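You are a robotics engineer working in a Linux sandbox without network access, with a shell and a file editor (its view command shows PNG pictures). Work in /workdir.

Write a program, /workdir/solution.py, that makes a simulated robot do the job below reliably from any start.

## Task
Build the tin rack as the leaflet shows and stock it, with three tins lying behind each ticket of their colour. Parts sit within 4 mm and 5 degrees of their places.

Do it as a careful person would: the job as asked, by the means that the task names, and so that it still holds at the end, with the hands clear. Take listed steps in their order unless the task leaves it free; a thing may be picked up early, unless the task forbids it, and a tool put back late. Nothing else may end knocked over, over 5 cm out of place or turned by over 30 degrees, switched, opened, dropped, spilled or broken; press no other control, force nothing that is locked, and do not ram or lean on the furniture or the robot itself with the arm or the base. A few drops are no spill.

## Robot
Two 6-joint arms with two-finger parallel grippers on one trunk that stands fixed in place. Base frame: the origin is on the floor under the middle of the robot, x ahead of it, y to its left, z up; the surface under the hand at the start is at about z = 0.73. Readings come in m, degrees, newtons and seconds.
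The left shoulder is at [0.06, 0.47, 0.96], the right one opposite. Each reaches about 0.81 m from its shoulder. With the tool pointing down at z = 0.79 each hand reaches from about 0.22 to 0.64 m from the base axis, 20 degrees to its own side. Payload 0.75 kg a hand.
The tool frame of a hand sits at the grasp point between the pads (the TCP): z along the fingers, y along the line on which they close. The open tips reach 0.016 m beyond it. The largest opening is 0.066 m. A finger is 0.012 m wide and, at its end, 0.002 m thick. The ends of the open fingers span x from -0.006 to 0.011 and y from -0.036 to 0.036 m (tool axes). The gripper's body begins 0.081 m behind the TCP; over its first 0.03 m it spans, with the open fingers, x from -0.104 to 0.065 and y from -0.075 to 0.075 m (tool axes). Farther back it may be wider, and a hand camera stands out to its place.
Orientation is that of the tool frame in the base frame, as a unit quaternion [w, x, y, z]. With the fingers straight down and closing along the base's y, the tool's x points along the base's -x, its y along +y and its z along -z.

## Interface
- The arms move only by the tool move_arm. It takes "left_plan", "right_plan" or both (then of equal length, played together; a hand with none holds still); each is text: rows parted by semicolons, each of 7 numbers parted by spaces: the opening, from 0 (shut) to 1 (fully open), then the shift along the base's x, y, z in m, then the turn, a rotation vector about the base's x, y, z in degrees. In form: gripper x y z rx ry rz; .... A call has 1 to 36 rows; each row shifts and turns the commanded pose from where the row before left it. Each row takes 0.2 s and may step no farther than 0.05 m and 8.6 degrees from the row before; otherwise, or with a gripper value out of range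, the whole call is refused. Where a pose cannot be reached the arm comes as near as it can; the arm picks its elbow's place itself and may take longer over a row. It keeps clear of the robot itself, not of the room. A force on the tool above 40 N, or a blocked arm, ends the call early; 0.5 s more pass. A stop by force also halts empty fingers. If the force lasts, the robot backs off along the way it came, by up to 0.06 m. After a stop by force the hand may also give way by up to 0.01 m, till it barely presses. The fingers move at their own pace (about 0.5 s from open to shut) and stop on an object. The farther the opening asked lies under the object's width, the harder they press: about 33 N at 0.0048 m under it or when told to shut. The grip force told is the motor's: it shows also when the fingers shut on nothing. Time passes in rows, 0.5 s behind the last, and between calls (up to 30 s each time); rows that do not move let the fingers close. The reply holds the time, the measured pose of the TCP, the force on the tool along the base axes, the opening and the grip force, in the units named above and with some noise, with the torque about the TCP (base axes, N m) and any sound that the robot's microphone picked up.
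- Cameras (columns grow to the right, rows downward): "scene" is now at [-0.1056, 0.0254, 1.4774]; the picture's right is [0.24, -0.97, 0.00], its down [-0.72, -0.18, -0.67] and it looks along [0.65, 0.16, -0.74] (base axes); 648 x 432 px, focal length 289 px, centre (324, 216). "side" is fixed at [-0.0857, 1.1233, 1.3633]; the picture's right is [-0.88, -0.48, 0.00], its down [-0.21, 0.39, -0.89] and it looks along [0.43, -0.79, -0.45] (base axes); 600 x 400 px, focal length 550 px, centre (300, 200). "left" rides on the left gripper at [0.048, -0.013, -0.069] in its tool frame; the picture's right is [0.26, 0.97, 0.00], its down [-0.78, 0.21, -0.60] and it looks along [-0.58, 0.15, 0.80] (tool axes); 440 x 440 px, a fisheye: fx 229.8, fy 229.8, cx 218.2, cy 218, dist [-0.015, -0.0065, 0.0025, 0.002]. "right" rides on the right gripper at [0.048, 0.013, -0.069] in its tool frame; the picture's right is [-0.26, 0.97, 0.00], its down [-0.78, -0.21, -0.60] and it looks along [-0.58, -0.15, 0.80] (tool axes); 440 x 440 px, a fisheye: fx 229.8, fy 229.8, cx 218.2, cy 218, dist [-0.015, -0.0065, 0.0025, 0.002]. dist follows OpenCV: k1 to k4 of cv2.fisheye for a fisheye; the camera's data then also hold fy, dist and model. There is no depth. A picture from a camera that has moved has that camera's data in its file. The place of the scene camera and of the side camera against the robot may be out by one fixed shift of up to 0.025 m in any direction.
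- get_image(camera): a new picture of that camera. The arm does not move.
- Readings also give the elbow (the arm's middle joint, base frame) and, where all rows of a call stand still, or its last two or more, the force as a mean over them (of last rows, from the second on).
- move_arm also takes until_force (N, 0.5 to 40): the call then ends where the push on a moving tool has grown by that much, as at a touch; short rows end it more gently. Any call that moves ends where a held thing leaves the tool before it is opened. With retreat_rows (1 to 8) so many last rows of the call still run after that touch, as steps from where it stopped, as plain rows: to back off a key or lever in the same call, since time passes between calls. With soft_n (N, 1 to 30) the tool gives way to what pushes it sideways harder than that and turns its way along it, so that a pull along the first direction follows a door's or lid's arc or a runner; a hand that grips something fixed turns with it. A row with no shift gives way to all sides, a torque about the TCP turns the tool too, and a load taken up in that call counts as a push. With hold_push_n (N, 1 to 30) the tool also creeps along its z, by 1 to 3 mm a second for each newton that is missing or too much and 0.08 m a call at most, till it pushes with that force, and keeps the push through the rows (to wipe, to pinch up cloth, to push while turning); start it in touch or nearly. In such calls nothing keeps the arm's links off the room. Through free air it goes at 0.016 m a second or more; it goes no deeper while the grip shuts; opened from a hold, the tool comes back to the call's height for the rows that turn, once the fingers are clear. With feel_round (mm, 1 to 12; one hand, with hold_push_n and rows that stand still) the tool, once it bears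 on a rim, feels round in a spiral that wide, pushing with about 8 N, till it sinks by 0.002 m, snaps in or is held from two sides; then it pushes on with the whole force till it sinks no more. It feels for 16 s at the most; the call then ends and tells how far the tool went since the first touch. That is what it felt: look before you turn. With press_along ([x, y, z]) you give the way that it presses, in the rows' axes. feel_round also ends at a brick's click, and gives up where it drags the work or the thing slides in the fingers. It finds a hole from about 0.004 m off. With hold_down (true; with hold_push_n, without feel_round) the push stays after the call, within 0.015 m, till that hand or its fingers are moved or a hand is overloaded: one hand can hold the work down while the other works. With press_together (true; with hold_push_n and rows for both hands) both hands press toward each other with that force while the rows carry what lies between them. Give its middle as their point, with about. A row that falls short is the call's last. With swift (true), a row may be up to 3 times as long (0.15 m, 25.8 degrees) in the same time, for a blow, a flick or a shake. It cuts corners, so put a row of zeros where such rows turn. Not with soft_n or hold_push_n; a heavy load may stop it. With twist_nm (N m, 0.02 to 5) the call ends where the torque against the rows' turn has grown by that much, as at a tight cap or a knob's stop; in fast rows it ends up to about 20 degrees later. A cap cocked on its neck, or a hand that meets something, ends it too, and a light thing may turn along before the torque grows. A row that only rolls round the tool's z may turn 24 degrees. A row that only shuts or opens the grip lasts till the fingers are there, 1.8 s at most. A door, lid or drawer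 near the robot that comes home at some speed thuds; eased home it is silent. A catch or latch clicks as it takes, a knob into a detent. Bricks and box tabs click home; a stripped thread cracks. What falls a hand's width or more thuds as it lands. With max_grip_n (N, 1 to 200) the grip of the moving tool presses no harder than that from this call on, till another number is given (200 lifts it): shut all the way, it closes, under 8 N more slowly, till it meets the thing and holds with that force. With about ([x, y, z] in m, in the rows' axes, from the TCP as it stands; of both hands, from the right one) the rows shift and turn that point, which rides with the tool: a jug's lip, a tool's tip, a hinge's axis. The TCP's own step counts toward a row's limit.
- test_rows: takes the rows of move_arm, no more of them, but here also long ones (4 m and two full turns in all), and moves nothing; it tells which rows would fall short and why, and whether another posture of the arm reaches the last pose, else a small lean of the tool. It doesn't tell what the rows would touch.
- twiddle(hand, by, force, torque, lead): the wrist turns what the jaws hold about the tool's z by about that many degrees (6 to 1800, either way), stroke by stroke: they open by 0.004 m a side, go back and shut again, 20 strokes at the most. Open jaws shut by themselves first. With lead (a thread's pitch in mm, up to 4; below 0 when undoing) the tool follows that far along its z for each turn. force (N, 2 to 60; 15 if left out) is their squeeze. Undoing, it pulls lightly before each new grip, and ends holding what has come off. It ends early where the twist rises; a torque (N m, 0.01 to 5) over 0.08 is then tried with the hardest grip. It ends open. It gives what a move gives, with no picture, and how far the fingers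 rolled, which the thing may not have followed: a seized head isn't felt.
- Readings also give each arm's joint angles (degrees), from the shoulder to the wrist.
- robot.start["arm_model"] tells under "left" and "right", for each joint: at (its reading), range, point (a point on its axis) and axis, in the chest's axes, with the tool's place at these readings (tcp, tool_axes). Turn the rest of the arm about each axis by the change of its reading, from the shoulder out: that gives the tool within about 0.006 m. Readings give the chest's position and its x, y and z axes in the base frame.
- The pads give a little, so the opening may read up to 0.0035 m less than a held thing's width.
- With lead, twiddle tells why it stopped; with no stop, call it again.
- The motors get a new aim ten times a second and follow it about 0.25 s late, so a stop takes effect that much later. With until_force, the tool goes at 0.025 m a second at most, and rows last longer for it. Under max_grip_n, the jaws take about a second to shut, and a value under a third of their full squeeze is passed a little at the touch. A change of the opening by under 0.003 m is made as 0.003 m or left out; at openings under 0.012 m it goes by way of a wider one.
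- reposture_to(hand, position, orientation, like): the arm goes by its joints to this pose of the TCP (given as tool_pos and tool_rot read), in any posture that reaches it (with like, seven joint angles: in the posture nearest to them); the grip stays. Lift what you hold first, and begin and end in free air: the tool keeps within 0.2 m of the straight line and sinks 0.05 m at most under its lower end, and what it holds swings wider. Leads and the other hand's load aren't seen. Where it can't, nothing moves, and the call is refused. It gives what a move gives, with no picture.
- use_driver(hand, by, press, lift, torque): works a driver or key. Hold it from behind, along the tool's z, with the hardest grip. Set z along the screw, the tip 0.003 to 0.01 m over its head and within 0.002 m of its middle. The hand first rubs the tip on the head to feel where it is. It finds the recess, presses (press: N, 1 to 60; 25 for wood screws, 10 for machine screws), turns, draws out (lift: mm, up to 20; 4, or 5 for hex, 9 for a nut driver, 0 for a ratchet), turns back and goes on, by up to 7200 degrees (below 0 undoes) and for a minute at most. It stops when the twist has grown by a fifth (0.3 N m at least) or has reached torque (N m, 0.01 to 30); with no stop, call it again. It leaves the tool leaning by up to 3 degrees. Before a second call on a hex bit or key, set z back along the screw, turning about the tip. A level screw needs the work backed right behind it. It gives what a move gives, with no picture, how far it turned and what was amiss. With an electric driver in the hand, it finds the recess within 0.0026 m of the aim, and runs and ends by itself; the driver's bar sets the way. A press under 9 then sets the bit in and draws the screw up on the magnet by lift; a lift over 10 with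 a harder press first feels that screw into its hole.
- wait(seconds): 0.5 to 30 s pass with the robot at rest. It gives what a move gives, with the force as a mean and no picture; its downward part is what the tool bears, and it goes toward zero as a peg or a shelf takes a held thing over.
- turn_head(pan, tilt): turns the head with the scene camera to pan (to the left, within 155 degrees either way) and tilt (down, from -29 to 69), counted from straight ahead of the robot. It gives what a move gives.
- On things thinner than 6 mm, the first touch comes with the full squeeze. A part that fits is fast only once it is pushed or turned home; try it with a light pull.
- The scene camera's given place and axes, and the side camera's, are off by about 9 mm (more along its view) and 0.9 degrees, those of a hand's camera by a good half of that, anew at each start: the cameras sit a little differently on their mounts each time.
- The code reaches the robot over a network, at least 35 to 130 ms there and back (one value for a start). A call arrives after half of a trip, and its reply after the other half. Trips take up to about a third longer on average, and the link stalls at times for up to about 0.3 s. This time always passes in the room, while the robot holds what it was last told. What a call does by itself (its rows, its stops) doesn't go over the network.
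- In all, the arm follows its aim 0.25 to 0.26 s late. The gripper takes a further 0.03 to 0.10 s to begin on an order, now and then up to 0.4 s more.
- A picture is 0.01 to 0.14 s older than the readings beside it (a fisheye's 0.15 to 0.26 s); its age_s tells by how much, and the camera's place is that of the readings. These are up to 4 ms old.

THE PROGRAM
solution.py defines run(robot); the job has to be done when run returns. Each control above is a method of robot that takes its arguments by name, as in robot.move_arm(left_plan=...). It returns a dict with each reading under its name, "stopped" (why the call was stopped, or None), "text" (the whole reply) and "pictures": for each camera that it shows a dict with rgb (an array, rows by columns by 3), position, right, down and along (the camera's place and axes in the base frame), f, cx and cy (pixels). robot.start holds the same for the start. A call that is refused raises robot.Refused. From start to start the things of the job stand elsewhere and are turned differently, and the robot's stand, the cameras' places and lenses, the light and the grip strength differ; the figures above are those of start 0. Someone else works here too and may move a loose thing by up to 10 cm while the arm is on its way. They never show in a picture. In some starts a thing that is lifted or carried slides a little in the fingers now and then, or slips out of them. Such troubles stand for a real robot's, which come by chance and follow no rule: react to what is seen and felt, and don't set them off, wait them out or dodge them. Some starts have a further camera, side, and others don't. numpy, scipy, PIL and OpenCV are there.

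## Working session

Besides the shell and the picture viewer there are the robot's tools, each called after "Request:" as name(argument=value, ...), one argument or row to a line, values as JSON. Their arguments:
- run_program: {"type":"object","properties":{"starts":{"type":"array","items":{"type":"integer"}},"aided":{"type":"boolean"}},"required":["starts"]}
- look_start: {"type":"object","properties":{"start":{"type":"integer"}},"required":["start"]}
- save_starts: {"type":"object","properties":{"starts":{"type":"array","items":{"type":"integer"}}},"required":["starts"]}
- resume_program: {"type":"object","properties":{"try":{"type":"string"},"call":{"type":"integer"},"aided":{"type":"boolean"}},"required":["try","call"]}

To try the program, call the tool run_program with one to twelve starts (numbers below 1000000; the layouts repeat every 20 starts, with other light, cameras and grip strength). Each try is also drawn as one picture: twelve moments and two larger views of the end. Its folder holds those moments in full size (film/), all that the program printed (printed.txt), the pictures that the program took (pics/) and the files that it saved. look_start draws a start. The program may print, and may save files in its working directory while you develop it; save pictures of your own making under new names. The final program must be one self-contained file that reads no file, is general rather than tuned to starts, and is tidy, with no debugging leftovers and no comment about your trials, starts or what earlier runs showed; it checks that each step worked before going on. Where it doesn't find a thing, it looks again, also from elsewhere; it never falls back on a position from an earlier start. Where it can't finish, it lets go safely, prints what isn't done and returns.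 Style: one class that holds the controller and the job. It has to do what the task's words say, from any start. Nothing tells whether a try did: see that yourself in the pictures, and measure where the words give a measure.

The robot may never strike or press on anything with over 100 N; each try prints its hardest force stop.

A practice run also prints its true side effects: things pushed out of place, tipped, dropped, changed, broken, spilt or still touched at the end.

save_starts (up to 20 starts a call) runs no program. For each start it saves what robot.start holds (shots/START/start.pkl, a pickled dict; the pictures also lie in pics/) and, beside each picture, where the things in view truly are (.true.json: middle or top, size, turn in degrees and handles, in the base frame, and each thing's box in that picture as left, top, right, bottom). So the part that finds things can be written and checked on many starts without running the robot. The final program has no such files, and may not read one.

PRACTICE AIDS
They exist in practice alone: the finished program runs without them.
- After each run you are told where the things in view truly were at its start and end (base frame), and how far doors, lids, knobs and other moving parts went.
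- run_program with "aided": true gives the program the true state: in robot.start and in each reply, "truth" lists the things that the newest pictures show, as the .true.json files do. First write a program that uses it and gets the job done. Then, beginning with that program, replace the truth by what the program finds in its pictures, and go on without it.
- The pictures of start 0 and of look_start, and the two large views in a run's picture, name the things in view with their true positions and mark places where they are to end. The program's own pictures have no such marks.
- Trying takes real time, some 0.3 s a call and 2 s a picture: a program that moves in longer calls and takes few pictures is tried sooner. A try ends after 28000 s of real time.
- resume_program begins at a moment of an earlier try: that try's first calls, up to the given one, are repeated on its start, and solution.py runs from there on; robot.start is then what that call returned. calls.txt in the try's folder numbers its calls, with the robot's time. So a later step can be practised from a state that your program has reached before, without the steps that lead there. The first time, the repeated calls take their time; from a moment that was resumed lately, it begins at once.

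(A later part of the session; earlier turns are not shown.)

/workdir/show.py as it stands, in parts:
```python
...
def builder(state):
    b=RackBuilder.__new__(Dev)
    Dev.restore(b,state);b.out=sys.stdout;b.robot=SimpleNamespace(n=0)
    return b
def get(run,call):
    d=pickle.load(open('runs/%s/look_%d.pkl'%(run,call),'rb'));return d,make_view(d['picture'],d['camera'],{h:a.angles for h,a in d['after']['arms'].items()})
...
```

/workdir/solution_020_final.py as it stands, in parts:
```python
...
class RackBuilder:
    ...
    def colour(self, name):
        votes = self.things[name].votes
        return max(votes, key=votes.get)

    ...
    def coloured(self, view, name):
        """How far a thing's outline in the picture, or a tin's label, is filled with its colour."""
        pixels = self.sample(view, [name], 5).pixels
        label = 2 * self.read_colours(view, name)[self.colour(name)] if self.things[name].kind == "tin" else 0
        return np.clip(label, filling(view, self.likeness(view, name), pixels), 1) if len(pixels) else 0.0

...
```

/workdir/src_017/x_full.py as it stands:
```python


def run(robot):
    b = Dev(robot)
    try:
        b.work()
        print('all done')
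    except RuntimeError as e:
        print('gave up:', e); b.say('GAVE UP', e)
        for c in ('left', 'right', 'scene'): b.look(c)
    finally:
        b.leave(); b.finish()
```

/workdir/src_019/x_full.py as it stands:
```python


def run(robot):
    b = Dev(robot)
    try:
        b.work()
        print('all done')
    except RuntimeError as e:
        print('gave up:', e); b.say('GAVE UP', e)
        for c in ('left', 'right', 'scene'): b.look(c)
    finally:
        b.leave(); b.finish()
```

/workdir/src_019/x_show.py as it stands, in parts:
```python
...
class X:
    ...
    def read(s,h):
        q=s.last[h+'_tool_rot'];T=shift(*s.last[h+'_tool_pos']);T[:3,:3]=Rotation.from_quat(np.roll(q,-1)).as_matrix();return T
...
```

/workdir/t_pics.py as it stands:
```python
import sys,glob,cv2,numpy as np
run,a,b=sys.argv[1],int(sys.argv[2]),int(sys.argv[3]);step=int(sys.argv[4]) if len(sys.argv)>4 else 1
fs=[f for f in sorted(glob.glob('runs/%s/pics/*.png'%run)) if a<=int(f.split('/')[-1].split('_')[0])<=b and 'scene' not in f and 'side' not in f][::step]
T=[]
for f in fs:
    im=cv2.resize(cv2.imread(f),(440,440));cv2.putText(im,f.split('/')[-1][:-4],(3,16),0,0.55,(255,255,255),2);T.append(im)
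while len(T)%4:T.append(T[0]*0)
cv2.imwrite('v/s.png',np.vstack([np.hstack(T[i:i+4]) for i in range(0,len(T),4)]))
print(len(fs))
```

View /workdir/v/s1.png

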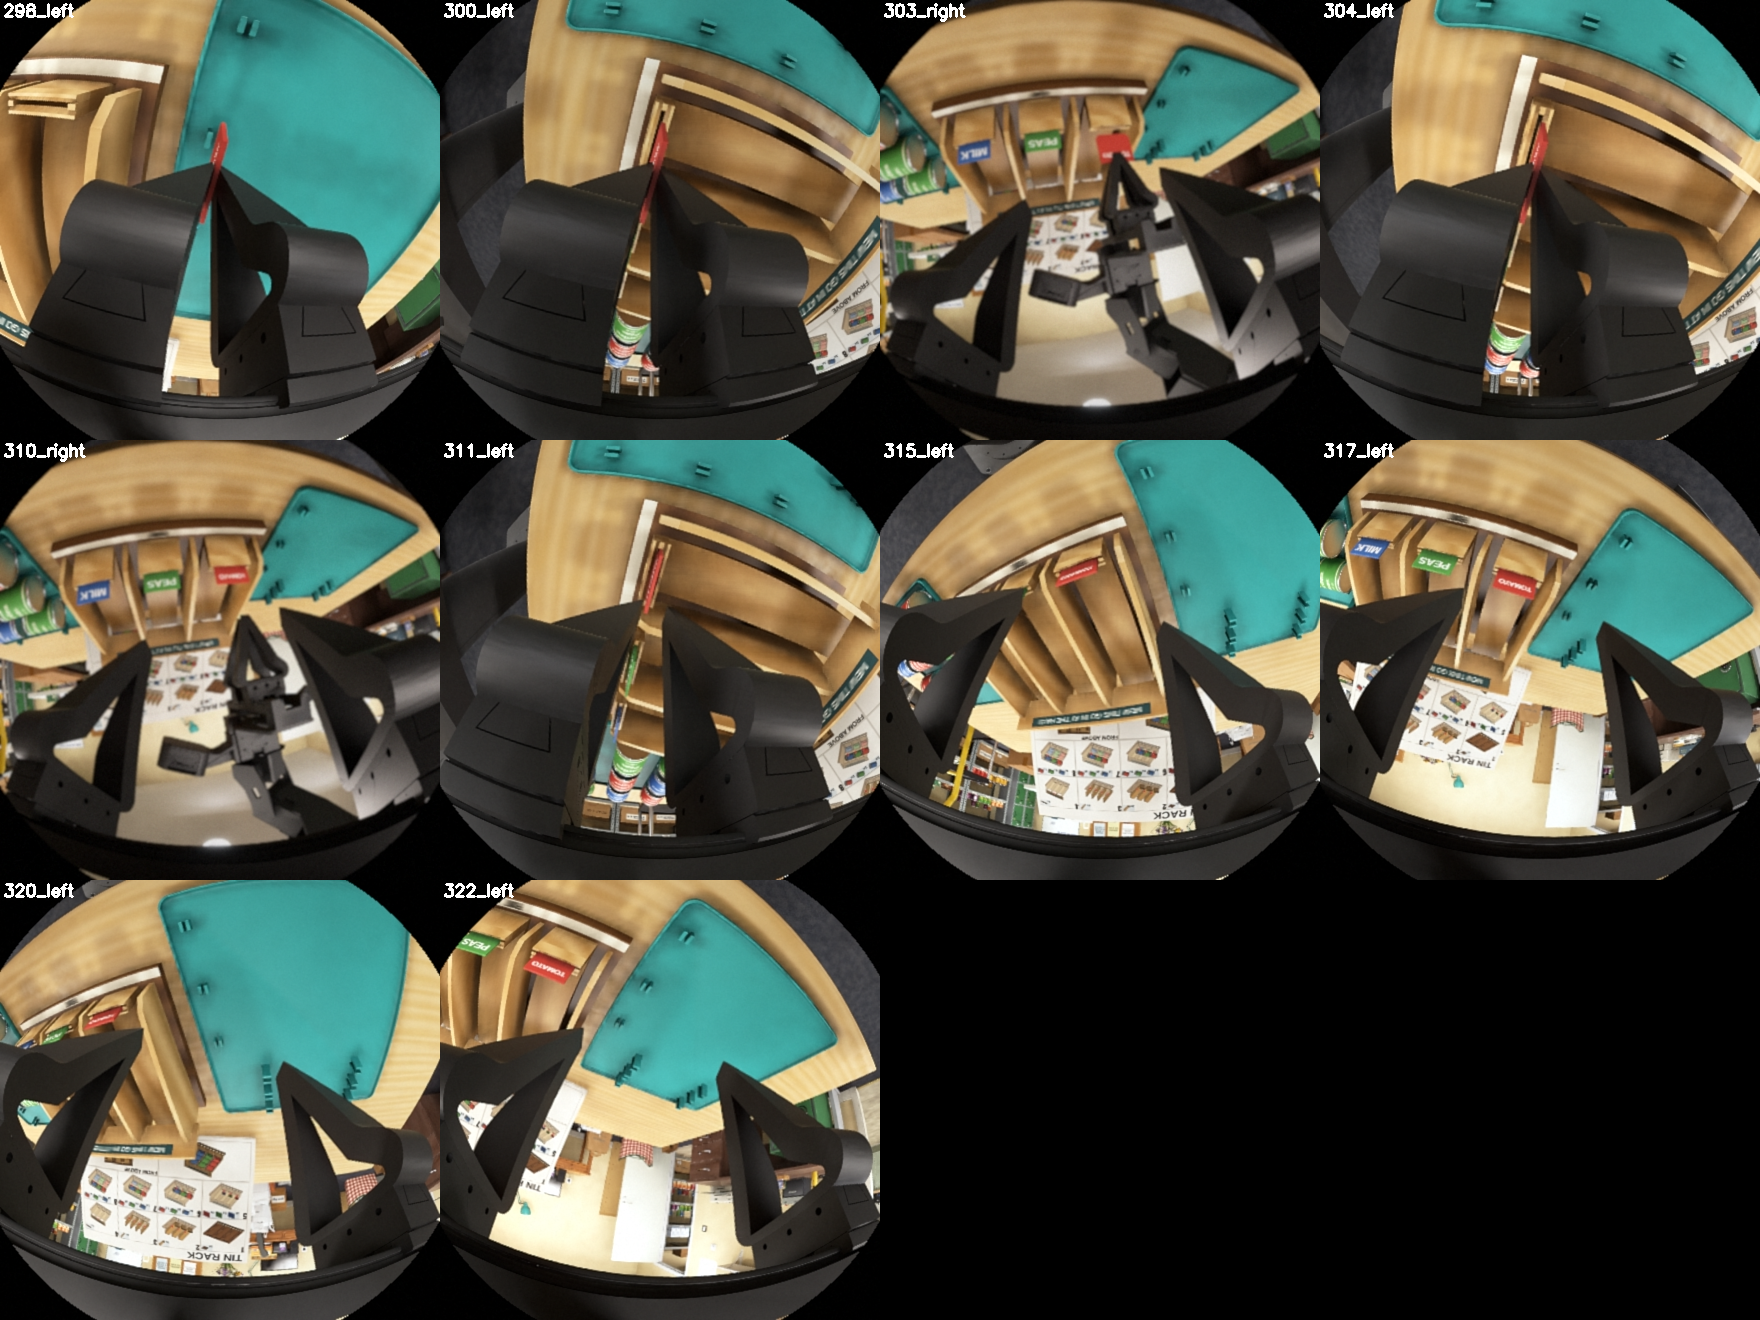

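```bash
cd /workdir; export OMP_NUM_THREADS=1 OPENBLAS_NUM_THREADS=1; sed -n 1,30p show.py; grep -n "ticket" src/20_shapes.py src/30_vision.py src/40_estimate.py; grep -n "def filling" -A12 src/30_vision.py; grep -n "def colour_maps" -A28 src/30_vision.py
```

```text
"""show.py RUN out.png scale call...  : overlays of looks (suffix b = state before)"""
import sys,glob
from dev import *
from truth import load
def builder(state):
    b=RackBuilder.__new__(Dev)
    Dev.restore(b,state);b.out=sys.stdout;b.robot=SimpleNamespace(n=0)
    return b
def get(run,call):
    d=pickle.load(open('runs/%s/look_%d.pkl'%(run,call),'rb'));return d,make_view(d['picture'],d['camera'],{h:a.angles for h,a in d['after']['arms'].items()})
def tile(ims,cols):
    h=max(i.shape[0] for i in ims);w=max(i.shape[1] for i in ims)
    ims=[np.pad(i,((0,h-i.shape[0]),(0,w-i.shape[1]),(0,0))) for i in ims]
    ims+=[np.zeros_like(ims[0])]*(-len(ims)%cols)
    return np.vstack([np.hstack(ims[i:i+cols]) for i in range(0,len(ims),cols)])
if __name__=='__main__':
    run,scale=sys.argv[1],float(sys.argv[2]);ims=[]
    for c in sys.argv[3:]:
        raw=c.endswith('r');rob=c.endswith('g')
        d,v=get(run,int(c.rstrip('brg')));b=builder(d['before' if c.endswith('b') else 'after'])
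        if raw:
            im=cv2.resize(cv2.cvtColor(d['picture']['rgb'],cv2.COLOR_RGB2BGR),None,fx=scale,fy=scale,interpolation=cv2.INTER_CUBIC)
            if v.dist is not None: im=cv2.rotate(im,cv2.ROTATE_180)
        else: im=overlay(b,v,scale,robot=rob)
        im=np.ascontiguousarray(im);cv2.putText(im,c+' '+d['camera'][0],(3,18),0,0.6,(255,255,255),2);ims.append(im)
    cv2.imwrite('v/s.png',tile(ims,max(1,min(len(ims),int(1800/ims[0].shape[1])))))
src/20_shapes.py:205:def ticket_shape():
src/20_shapes.py:249:    "ticket": ticket_shape(), "tin": tin_shape(),
src/20_shapes.py:270:    + [("ticket", at(78 * i - 135.3, -119, TRAY_FLOOR)) for i in range(3)]
src/40_estimate.py:34:            "ticket": [at(-101.5, y, floor + 58 - TICKET_DEPTH, -90) for y in LANES.values()]}[kind]
130:def filling(view, likeness, pixels):
131-    """How far the inside of an outline, given by its pixels, has the wanted colour."""
132-    inside = pixels + 0.35 * (pixels.mean(-2, keepdims=True) - pixels)
133-    return np.minimum(likeness[pixel_index(view, inside)].mean(-1) + 0.15, 1)
134-
135-
136-def colour_maps(image, wood):
137-    """How well each pixel fits each colour, given the colour of the table's wood."""
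138-    balanced = image * (np.array([0.70, 0.54, 0.33]) / wood) ** 0.6 / np.max(wood) ** 0.4 * 0.87
139-    hue, saturation, value = cv2.split(cv2.cvtColor(balanced.astype(np.float32), cv2.COLOR_RGB2HSV))
140-
141-    def tinted(middle, width):
142-        away = (hue - middle + 180) % 360 - 180
136:def colour_maps(image, wood):
137-    """How well each pixel fits each colour, given the colour of the table's wood."""
138-    balanced = image * (np.array([0.70, 0.54, 0.33]) / wood) ** 0.6 / np.max(wood) ** 0.4 * 0.87
139-    hue, saturation, value = cv2.split(cv2.cvtColor(balanced.astype(np.float32), cv2.COLOR_RGB2HSV))
140-
141-    def tinted(middle, width):
142-        away = (hue - middle + 180) % 360 - 180
143-        return np.exp(-(away / width) ** 4) * np.clip(4 * saturation - 0.6, 0, 1) * np.clip(12 * value - 0.8, 0, 1)
144-
145-    maps = {"red": tinted(358, 17), "green": tinted(105, 38), "teal": tinted(172, 22), "blue": tinted(222, 26)}
146-    light = np.clip((value - 0.48) / 0.14, 0, 1)
147-    maps["brown"] = tinted(22, 14) * (1 - light * np.clip((hue - 25) / 6, 0, 1))
148-    maps["wood"] = tinted(37, 16) * light * (1 - maps["brown"])
149-    maps["white"] = np.clip((0.36 - saturation) / 0.15, 0, 1) * light
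150-    maps["not teal"] = 1 - maps["teal"]
151-    maps["label"] = np.maximum.reduce([maps[colour] for colour in LANES])
152-    return maps
153-
154-
155-# ---------------------------------------------------------------- collisions
156-
157-NEAR = 0.03
158-
159-
160-def solids(things):
161-    """The convex solids of (name, shape, pose) triples, with their bounding boxes."""
162-    middles = np.vstack([apply(T, shape.bounds.mean(1)) for _, shape, T in things])
163-    halves = np.vstack([np.ptp(shape.bounds, axis=1) / 2 @ abs(T[:3, :3]).T for _, shape, T in things])
164-    return SimpleNamespace(
```

```bash
cd /workdir; sed -n 1,275p src/20_shapes.py | sed -n 20,215p
```

```text
    dark is 1 where face 1 is the darker one and -1 where face 2 is. A smooth edge
    shows only as an outline. Edges of one group share their error in a picture.
    """
    return np.r_[np.r_[a, b, face1, face2] * MM, dark, smooth, group]


def extruded(outline, half):
    return [(x, y, z) for x, z in outline for y in (-half, half)]


def cuboid(xs, ys, zs):
    return [(x, y, z) for x in xs for y in ys for z in zs]


def prism_edges(outline, half):
    """The edges of an outline in x and z that is drawn out along y."""
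    outline = np.array(outline, float)
    after = np.roll(outline, -1, 0)
    sense = np.sign(np.sum(outline[:, 0] * after[:, 1] - outline[:, 1] * after[:, 0]))
    edges = []
    for z, a, b in zip(np.roll(outline, 1, 0), outline, after):
        dx, dz = unit(b - a) * 8 * sense
        for y in (-half, half):
            edges.append(edge((a[0], y, a[1]), (b[0], y, b[1]), (-dz, 0, dx), (0, -2 * y, 0)))
        edges.append(edge((a[0], -half, a[1]), (a[0], half, a[1]),
                          np.insert(b - a, 1, 0), np.insert(z - a, 1, 0)))
    return edges


def marking(corners, dark=0):
    """The edges of a rectangle that is painted on a face or sunk into it."""
    c = np.array(corners, float)
    edges = []
    for i in range(4):
        across = c[i - 1] - c[i]
        edges.append(edge(c[i], c[(i + 1) % 4], unit(across) * min(8, np.linalg.norm(across)),
                          -8 * unit(across), dark))
    return edges


def rectangle(x0, x1, y0, y1, z):
    return [(x0, y0, z), (x1, y0, z), (x1, y1, z), (x0, y1, z)]


def patch(xs, ys, zs, colour, count=8):
    """Points on a grid that have one colour."""
    axes = [np.unique(np.linspace(v[0], v[-1], count)) for v in (xs, ys, zs)]
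    return [(p, colour) for p in cuboid(*axes)]


def make_shape(edges, solids, colours=(), spacing=12, middle=(0, 0, 0),
               tilts=(0,), leans=(0,), yaws=range(-39, 40, 3), **facts):
    """Edges to see, convex solids that hide and collide, points on their skin, and the ways to lie on the table.

    What can be slid about has a wall to hold it by: the fingertips' pose there, and its thickness.
    """
    planes, skin = [], []
    for corners in solids:
        hull = ConvexHull(np.array(corners, float))
        faces = np.unique(hull.equations.round(6), axis=0) * [1, 1, 1, MM]
        planes.append(np.resize(faces, (PLANES, 4)))
        for a, b, c in hull.points[hull.simplices]:
            n = int(max(np.linalg.norm(v) for v in (a - b, b - c, c - a)) / spacing) + 1
            i, j = np.triu_indices(n + 1)
            skin.append(a + np.outer(i / n, b - a) + np.outer(1 - j / n, c - a))
    skin = np.vstack([np.vstack(solids)] + skin)
    first = np.unique(np.round(skin / spacing), axis=0, return_index=True)[1]
    skin = skin[np.union1d(first, np.arange(sum(map(len, solids))))]
    edges = np.array(edges).reshape(-1, 15)
    edges[:, 14] = np.where(edges[:, 14] < 0, np.arange(len(edges)), edges[:, 14])
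    rests = turn(1, np.array(leans) * DEG) @ turn(0, np.array(tilts) * DEG)[:, None] @ shift(*np.array(middle) * -MM)
    return SimpleNamespace(
        edges=edges, planes=np.array(planes), skin=skin * MM, middle=np.array(middle) * MM, rests=rests, yaws=yaws,
        bounds=np.array([(np.min(s, 0), np.max(s, 0)) for s in solids], float) * MM,
        spots=np.array([p for p, _ in colours], float).reshape(-1, 3) * MM,
        colours=[c for _, c in colours], **facts)


def make_part(edges, solids, colours, pads, spacing=12, **facts):
    """A shape that is carried; pads lists where the fingers may hold it, as (x, z, cost).

    Fallen on its side, it is held edgewise at one of its spans: (x, z, slant of the closing line, width).
    The hand may lean along it by the pitches, and sideways by the rolls, each with its cost.
    It comes free of its tray after a lift, and can catch on the rack at the ledges' heights.
    """
    usual = dict(pitches=range(-90, 91, 15), rolls={roll: roll ** 2 / 10 for roll in range(-15, 16, 5)},
                 turnover=np.eye(4), lift=45,
                 tilts=range(-105, 106, 15), leans=range(-18, 19, 6), yaws=range(0, 360, 5))
    return make_shape(edges, solids, colours, spacing, pads=pads, **{**usual, **facts})


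def ramp_top(x):
    return 16.8 + (x + 95.5) * 0.1803


def divider_top(x):
    return np.interp(x, (-106.7, -94.7, 76.5), (40.1, 52.1, 85.7))


def base_shape():
    outline = [(-123.7, 0), (120, 0), (120, BASE_TOP), (-123.7, BASE_TOP)]
    edges = prism_edges(outline, 135)
    edges.append(edge((-112.4, -135, BASE_TOP), (-112.4, 135, BASE_TOP), (8, 0, 0), (-8, 0, 0), 1))
    for y in LANES.values():
        edges += marking(rectangle(-108, 108, y - 25.5, y + 25.5, BASE_TOP))
    for y in SLOTS:
        for x in (-65, 45):
            edges += marking(rectangle(x - 20.5, x + 20.5, y - 3.3, y + 3.3, BASE_TOP), 1)
    colours = (patch((-100, 110), (-125, 125), (BASE_TOP,), "brown")
               + patch((-118,), (-125, 125), (BASE_TOP,), "white", 24)
               + patch((-140,), (-125, 125), (0,), "wood", 12)
               + patch((-100, 110), (-146,), (0,), "wood") + patch((-100, 110), (146,), (0,), "wood"))
    return make_shape(edges, [extruded(outline, 135)], colours, 40, wall=(at(-116, 0, 8, 90), 15.7))


def tray_shape(first_clip):
    edges, x, y = [], 174.5, 139.2
    for z, inset in ((9, 0), (0, 1)):
        corners = np.array(rectangle(inset - x, x - inset, inset - y, y - inset, z), float)
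        for i in range(4):
            a, b = corners[i], corners[(i + 1) % 4]
            along, inward = 16 * unit(b - a), 8 * unit(corners[i - 1] - a)
            edges.append(edge(a + along, b - along, inward, (0, 0, 9 - 2 * z), 1, 1))
    colours = patch((8 - x, x - 8), (8 - y, y - 8), (TRAY_FLOOR,), "teal", 16)
    for side in (-1, 1):
        colours += patch((-x, x), (side * (y + 12),), (0,), "wood", 12)
        for end in (-1, 1):
            colours += patch((end * (x + 15), end * (x + 70)), (side * (y - 25), side * (y - 8)), (0,), "not teal", 3)
    clips = [cuboid((first_clip, 163), ys, (0, 30)) for ys in ((72, 88), (-68, -52))]
    return make_shape(edges, [cuboid((2 - x, x - 2), (2 - y, y - 2), (0, TRAY_FLOOR))] + clips, colours, 60)


def leaflet_shape():
    half, top = 210, (110, 275)
    sheet = [(0, -half, 0), (0, half, 0), (top[0], half, top[1]), (top[0], -half, top[1])]
    colours = [((top[0] * s, y, top[1] * s), "white")
               for s in (0.04, 0.1, 0.3, 0.5) for y in np.linspace(12 - half, half - 12, 16)]
    colours += patch((-15,), (-half, half), (0,), "wood", 24)
    for side in (-1, 1):
        colours += patch((0, 40), (side * (half + 20),), (0,), "wood", 6)
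    return make_shape(marking(sheet, -1), [extruded([(0, 0), top, (top[0] + 60, 0)], half)], colours, 80)


def ramp_shape():
    wedge = [(-95.5, ramp_top(-95.5)), (107.5, ramp_top(107.5)), (107.5, 2.7)]
    lip = [(-107.5, 2.7), (-107.5, 58), (-95.5, 58)]
    edges = prism_edges(lip + wedge, 25) + marking(rectangle(-102.9, -100.1, -20.5, 20.5, 54), 1)
    solids = [extruded(wedge + [(-95.5, 2.7)], 25), extruded(lip + [(-95.5, 2.7)], 25)]
    colours = [((x, y, ramp_top(x)), "wood") for x in np.linspace(-80, 100, 8) for y in (-17, 17)]
    pads = [(x, ramp_top(x) - depth, cost) for x in np.arange(-26.5, 66, 13) for depth, cost in ((15, 0), (8, 0.3))]
    spans = [(x, ramp_top(x) / 2, -5.1, ramp_top(x) + 1) for x in (-25, 0, 25, 50)]
    return make_part(edges, solids, colours, pads, spans=spans, width=50, middle=(12.5, 0, 20), weight=2.2,
                     lift=30, ledges=[POCKET_DEPTH], rolls={0: 0, -5: 0.8, 5: 0.8, -10: 3, 10: 3},
                     wall=(at(-101.5, 0, 37, 90), 12))


def divider_shape():
    front = [(-106.7, 0), (-106.7, 40.1), (-94.7, 52.1), (76.5, 85.7), (92.8, 85.7), (95.75, 80.7)]
    floor = [(95.75, 67.7), (102.45, 67.7)]
    back = [(102.45, 80.7), (105.4, 85.7), (116.3, 85.7), (116.3, 0)]
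    tabs = [[(x + 20, 0), (x + 20, 1 - TAB_DEPTH), (x - 20, 1 - TAB_DEPTH), (x - 20, 0)] for x in (45, -65)]
    pieces = [front + [(95.75, 0)], floor + [(90, 0), (108, 0)], back + [(102.45, 0)]] + tabs
    colours = [((x, 0, divider_top(x)), "wood") for x in np.linspace(-90, 85, 10)]
    pads = [(x, divider_top(x) - depth, cost) for x in range(-85, 76, 20) for depth, cost in ((22, 0), (11, 0.25))]
    return make_part(prism_edges(front + floor + back + tabs[0] + tabs[1], 3), [extruded(p, 3) for p in pieces],
                     colours, pads, spans=[(45, -10, 90, 40), (-91, 26.4, -5.6, 53.5)], width=6, middle=(15, 0, 35),
                     weight=0.6, ledges=[TAB_DEPTH], wall=(at(5, 0, 46), 6))


def header_shape():
    outline, half = [(133.5, 0), (133.5, 56.5), (-133.5, 56.5), (-133.5, 0)], 3.33
    for x in SLOTS[::-1]:
        outline += [(x - 5.5, 0), (x - half, 6), (x - half, 17.5), (x + half, 17.5), (x + half, 6), (x + 5.5, 0)]
    label = [(-100, -3.2, 35.8), (100, -3.2, 35.8), (100, -3.2, 53), (-100, -3.2, 53)]
    solids = [cuboid((-133.5, 133.5), (-3, 3), (17.5, 56.5))]
    solids += [cuboid(xs, (-3, 3), (0, 30))
               for xs in ((-133.5, -127), (-116, -46), (-35, 35), (46, 116), (127, 133.5))]
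    pads = [(x, 56.5 - depth, cost) for x in range(-100, 101, 20) for depth, cost in ((18, 0), (9, 0.25))]
    colours = patch((-120, 120), (-3.2,), (26,), "wood", 10)
    return make_part(prism_edges(outline, 3) + marking(label, 1), solids, colours, pads,
                     spans=[(x, 28.2, 0, 56.5) for x in (-65, -15, 15, 65)], width=6, middle=(0, 0, 29),
                     weight=0.5, ledges=[35.5, 18], wall=(at(0, 0, 32), 6))


def ticket_shape():
    outline = [(-20, 36), (-20, 5), (-17, 0), (17, 0), (20, 5), (20, 36)]
    colours = sum((patch((-14, 14), (y,), (15, 21), "label", 3) for y in (-1.1, 1.1)), [])
    pads = [(x, z, cost + abs(x) / 60) for x in (-13, 0, 13) for z, cost in ((30, 0), (33, 0.5))]
    spans = [(0, 14, 90, 40), (-9, 18, 0, 36), (9, 18, 0, 36)]
    return make_part(prism_edges(outline, 1), [extruded(outline, 1)], colours, pads, 8, spans=spans,
                     width=2, middle=(0, 0, 18), weight=0.03, lift=35, ledges=[TICKET_DEPTH],
                     pitches=range(-90, 91, 10), leans=range(-30, 31, 15), yaws=range(0, 180, 12))


def tin_shape():
```

```bash
cd /workdir; export OMP_NUM_THREADS=1 OPENBLAS_NUM_THREADS=1; grep -n "TICKET_DEPTH" src/20_shapes.py | head -2; ./build.sh src/x_full.py; cat > t_tick.py <<'E'
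import sys,glob,re
from show import *
for run in sorted(r[5:] for p in sys.argv[1:] for r in glob.glob('runs/'+p)):
    L=open('runs/%s/dev.txt'%run).read().split('\n');out=[]
    for i,l in enumerate(L):
        m=re.search(r'\] DONE (ticket \d)',l)
        if m and ' look ' in L[i-1]:
            name=m.group(1);r=[]
            for k in (2,1):
                if ' look ' not in L[i-k]: continue
                d,v=get(run,int(L[i-k].split()[0][1:]));b=builder(d['after']);c,s=d['matches'].get(name,(0,0))
                r.append('%2d/%.2f/%.2f'%(c,s,b.coloured(v,name)))
            out.append(b.colour(name)[0]+' '+' '.join(r))
    print(run,' | '.join(out),flush=True)
E
python t_tick.py '018_*' '014_*' '013_*'
```

```text
12:TICKET_DEPTH = 14
211:                     width=2, middle=(0, 0, 18), weight=0.03, lift=35, ledges=[TICKET_DEPTH],
013_start107 
013_start60 b 13/0.85/1.00 13/0.92/0.30 | g 14/0.79/1.00 13/0.92/0.32 | r 13/0.85/1.00 14/0.86/1.00
013_start63 b 13/0.85/1.00 17/0.76/0.87 | g 13/0.85/1.00 13/0.69/0.30 | r 13/1.00/1.00 14/0.93/1.00
013_start66 b 15/0.60/1.00 21/0.86/1.00 | g 13/0.69/1.00  9/0.89/1.00 | r 14/0.64/1.00 13/1.00/0.27
013_start67 b 27/0.81/1.00 11/0.91/1.00 | g 16/0.69/1.00 19/0.84/1.00 | r 18/1.00/1.00 12/0.92/0.31
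013_start70 b 13/0.85/1.00 19/0.68/1.00 | g 13/0.92/1.00 18/0.89/1.00 | r 13/0.92/1.00 15/0.93/1.00
013_start71 b 13/0.92/1.00 13/0.85/0.30 | g 13/0.92/1.00 12/0.92/0.32 | r 13/0.92/1.00 11/0.64/1.00
013_start72 b 13/0.92/1.00 15/0.93/0.85 | g 13/0.85/1.00 14/0.93/1.00 | r 13/0.92/1.00 17/0.71/1.00
013_start73 b 14/0.79/1.00 20/0.85/1.00 | g 15/0.80/1.00 12/0.75/1.00 | r 15/0.87/1.00 12/0.58/0.36
013_start75 b 17/0.82/1.00 10/1.00/1.00 | g 14/0.93/1.00 13/0.77/1.00 | r 14/1.00/1.00 12/0.75/1.00
013_start76 
013_start87 b 18/0.72/1.00  9/0.89/0.80 | g 17/1.00/1.00 11/0.91/0.92 | r 13/1.00/1.00 17/0.35/0.49
014_start107 b 16/0.75/1.00  7/1.00/1.00 | g 20/0.75/1.00  9/0.89/1.00 | r 18/0.94/1.00 11/0.91/1.00
014_start127 b 19/0.68/1.00 11/0.91/1.00 | r 14/0.71/1.00 13/0.92/0.28
014_start147 b 19/0.84/1.00 11/0.91/1.00 | g 20/0.65/1.00 14/0.86/1.00 | r 14/0.86/1.00 15/0.87/1.00
014_start61 b 19/0.74/1.00 20/0.80/1.00 | g 14/0.93/1.00 16/0.81/1.00 | r 14/0.93/1.00 13/0.77/1.00
014_start62 b 15/0.93/1.00 13/0.85/1.00 | g 18/0.94/1.00 14/0.79/1.00 | r 13/0.85/1.00 13/0.77/0.30
014_start64 b 13/0.77/1.00 20/0.95/1.00 | g 13/0.85/1.00 15/1.00/0.45 | r 13/0.92/1.00 15/0.13/1.00
014_start65 b 13/0.92/1.00 16/0.88/1.00 | g 13/0.85/1.00 12/0.92/1.00 | r 13/0.85/1.00 11/0.82/1.00
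014_start67 b 17/0.71/1.00  7/1.00/1.00 | r 18/0.89/1.00 12/1.00/0.32
014_start68 
014_start69 b 13/0.77/1.00 19/0.89/1.00 | g 13/0.69/1.00 15/0.80/1.00 | r 13/1.00/1.00 13/0.85/1.00
014_start74 b 16/0.75/1.00 18/0.89/0.88 | g 14/0.93/1.00 11/0.91/1.00 | r 13/1.00/1.00 12/0.75/1.00
014_start76 b 19/0.79/1.00 16/0.88/1.00 | g 14/0.86/1.00 19/0.53/0.95 | r 13/0.92/1.00 14/0.50/0.42
018_start300 b 13/0.92/1.00 13/0.77/0.70 | g 13/0.85/1.00 12/0.92/1.00 | r 13/0.85/1.00 12/1.00/1.00
018_start301 b 17/0.82/1.00 21/0.86/1.00 | g 13/0.92/1.00 16/0.81/1.00 | r 13/0.85/1.00 15/0.80/0.41
018_start302 b 13/0.77/1.00 12/0.92/1.00 | g 18/0.72/1.00 14/0.50/1.00 | r 13/0.85/1.00 11/0.91/1.00
018_start303 b 13/0.69/1.00 17/1.00/1.00 | g 14/0.57/1.00 13/0.85/1.00 | r 13/0.92/1.00 11/0.91/1.00
018_start304 b 13/0.92/1.00 21/0.71/1.00 | g 13/0.85/1.00 17/0.82/1.00 | r 13/0.92/1.00 17/0.76/1.00
018_start305 b 13/0.92/1.00 20/0.85/1.00 | g 14/0.86/1.00 13/0.62/0.48 | r 14/0.86/1.00 12/0.83/0.31
018_start306 b 13/0.85/1.00 22/0.77/1.00 | g 13/0.92/1.00 11/0.91/1.00 | r 11/1.00/1.00 13/0.85/1.00
018_start307 b 28/0.86/1.00 10/1.00/1.00 | g 22/0.68/1.00 10/0.90/1.00 | r 19/0.84/1.00 12/0.83/0.30
018_start308 b 13/1.00/1.00 19/0.84/1.00 | g 13/0.92/1.00 12/0.92/1.00 | r 14/0.93/1.00 12/0.92/1.00
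018_start309 b 15/1.00/1.00 18/0.83/1.00 | g 13/1.00/1.00 13/0.85/1.00 | r 14/0.93/1.00 13/0.77/0.44
018_start310 b 13/0.85/1.00 16/0.88/1.00 | g 13/0.85/1.00 13/0.62/0.34 | r 13/0.92/1.00 13/0.92/1.00
018_start311 b 15/0.93/1.00 15/0.80/1.00 | g 13/0.92/1.00 16/0.69/1.00 | r 13/1.00/1.00 10/0.80/1.00
```

```bash
cd /workdir; python t_pics.py 020_start514 256 331; cp v/s.png v/s1.png; python t_pics.py 020_start522 493 530 ; cp v/s.png v/s2.png; sed -n 440,478p runs/020_start522/calls.txt | tr '\n' ';'; python - <<'E'
import cv2
im=cv2.imread('/workdir/v/s1.png');cv2.imwrite('/workdir/v/s1.png',cv2.resize(im,None,fx=0.7,fy=0.7,interpolation=cv2.INTER_AREA))
E
```

```text
26
14
440 938.0 s move_arm;441 939.8 s move_arm;442 939.9 s get_image;443 940.3 s get_image;444 948.8 s move_arm;445 948.8 s get_image;446 951.1 s move_arm;447 952.5 s move_arm;448 954.1 s move_arm;449 954.2 s get_image;450 962.0 s move_arm;451 962.0 s get_image;452 967.5 s move_arm;453 967.5 s get_image;454 969.9 s move_arm;455 971.3 s move_arm;456 972.3 s move_arm;457 974.0 s move_arm;458 974.1 s get_image;459 983.2 s move_arm;460 983.2 s get_image;461 992.5 s move_arm;462 993.8 s move_arm;463 995.6 s move_arm;464 995.7 s get_image;465 996.5 s get_image;466 999.5 s move_arm;467 1001.4 s move_arm;468 1002.8 s move_arm;469 1003.8 s move_arm;470 1005.5 s move_arm;471 1005.6 s get_image;472 1006.0 s get_image;473 1014.8 s move_arm;474 1017.4 s move_arm;475 1017.5 s get_image;476 1030.9 s move_arm;477 1030.9 s get_image;478 1050.6 s move_arm;
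```

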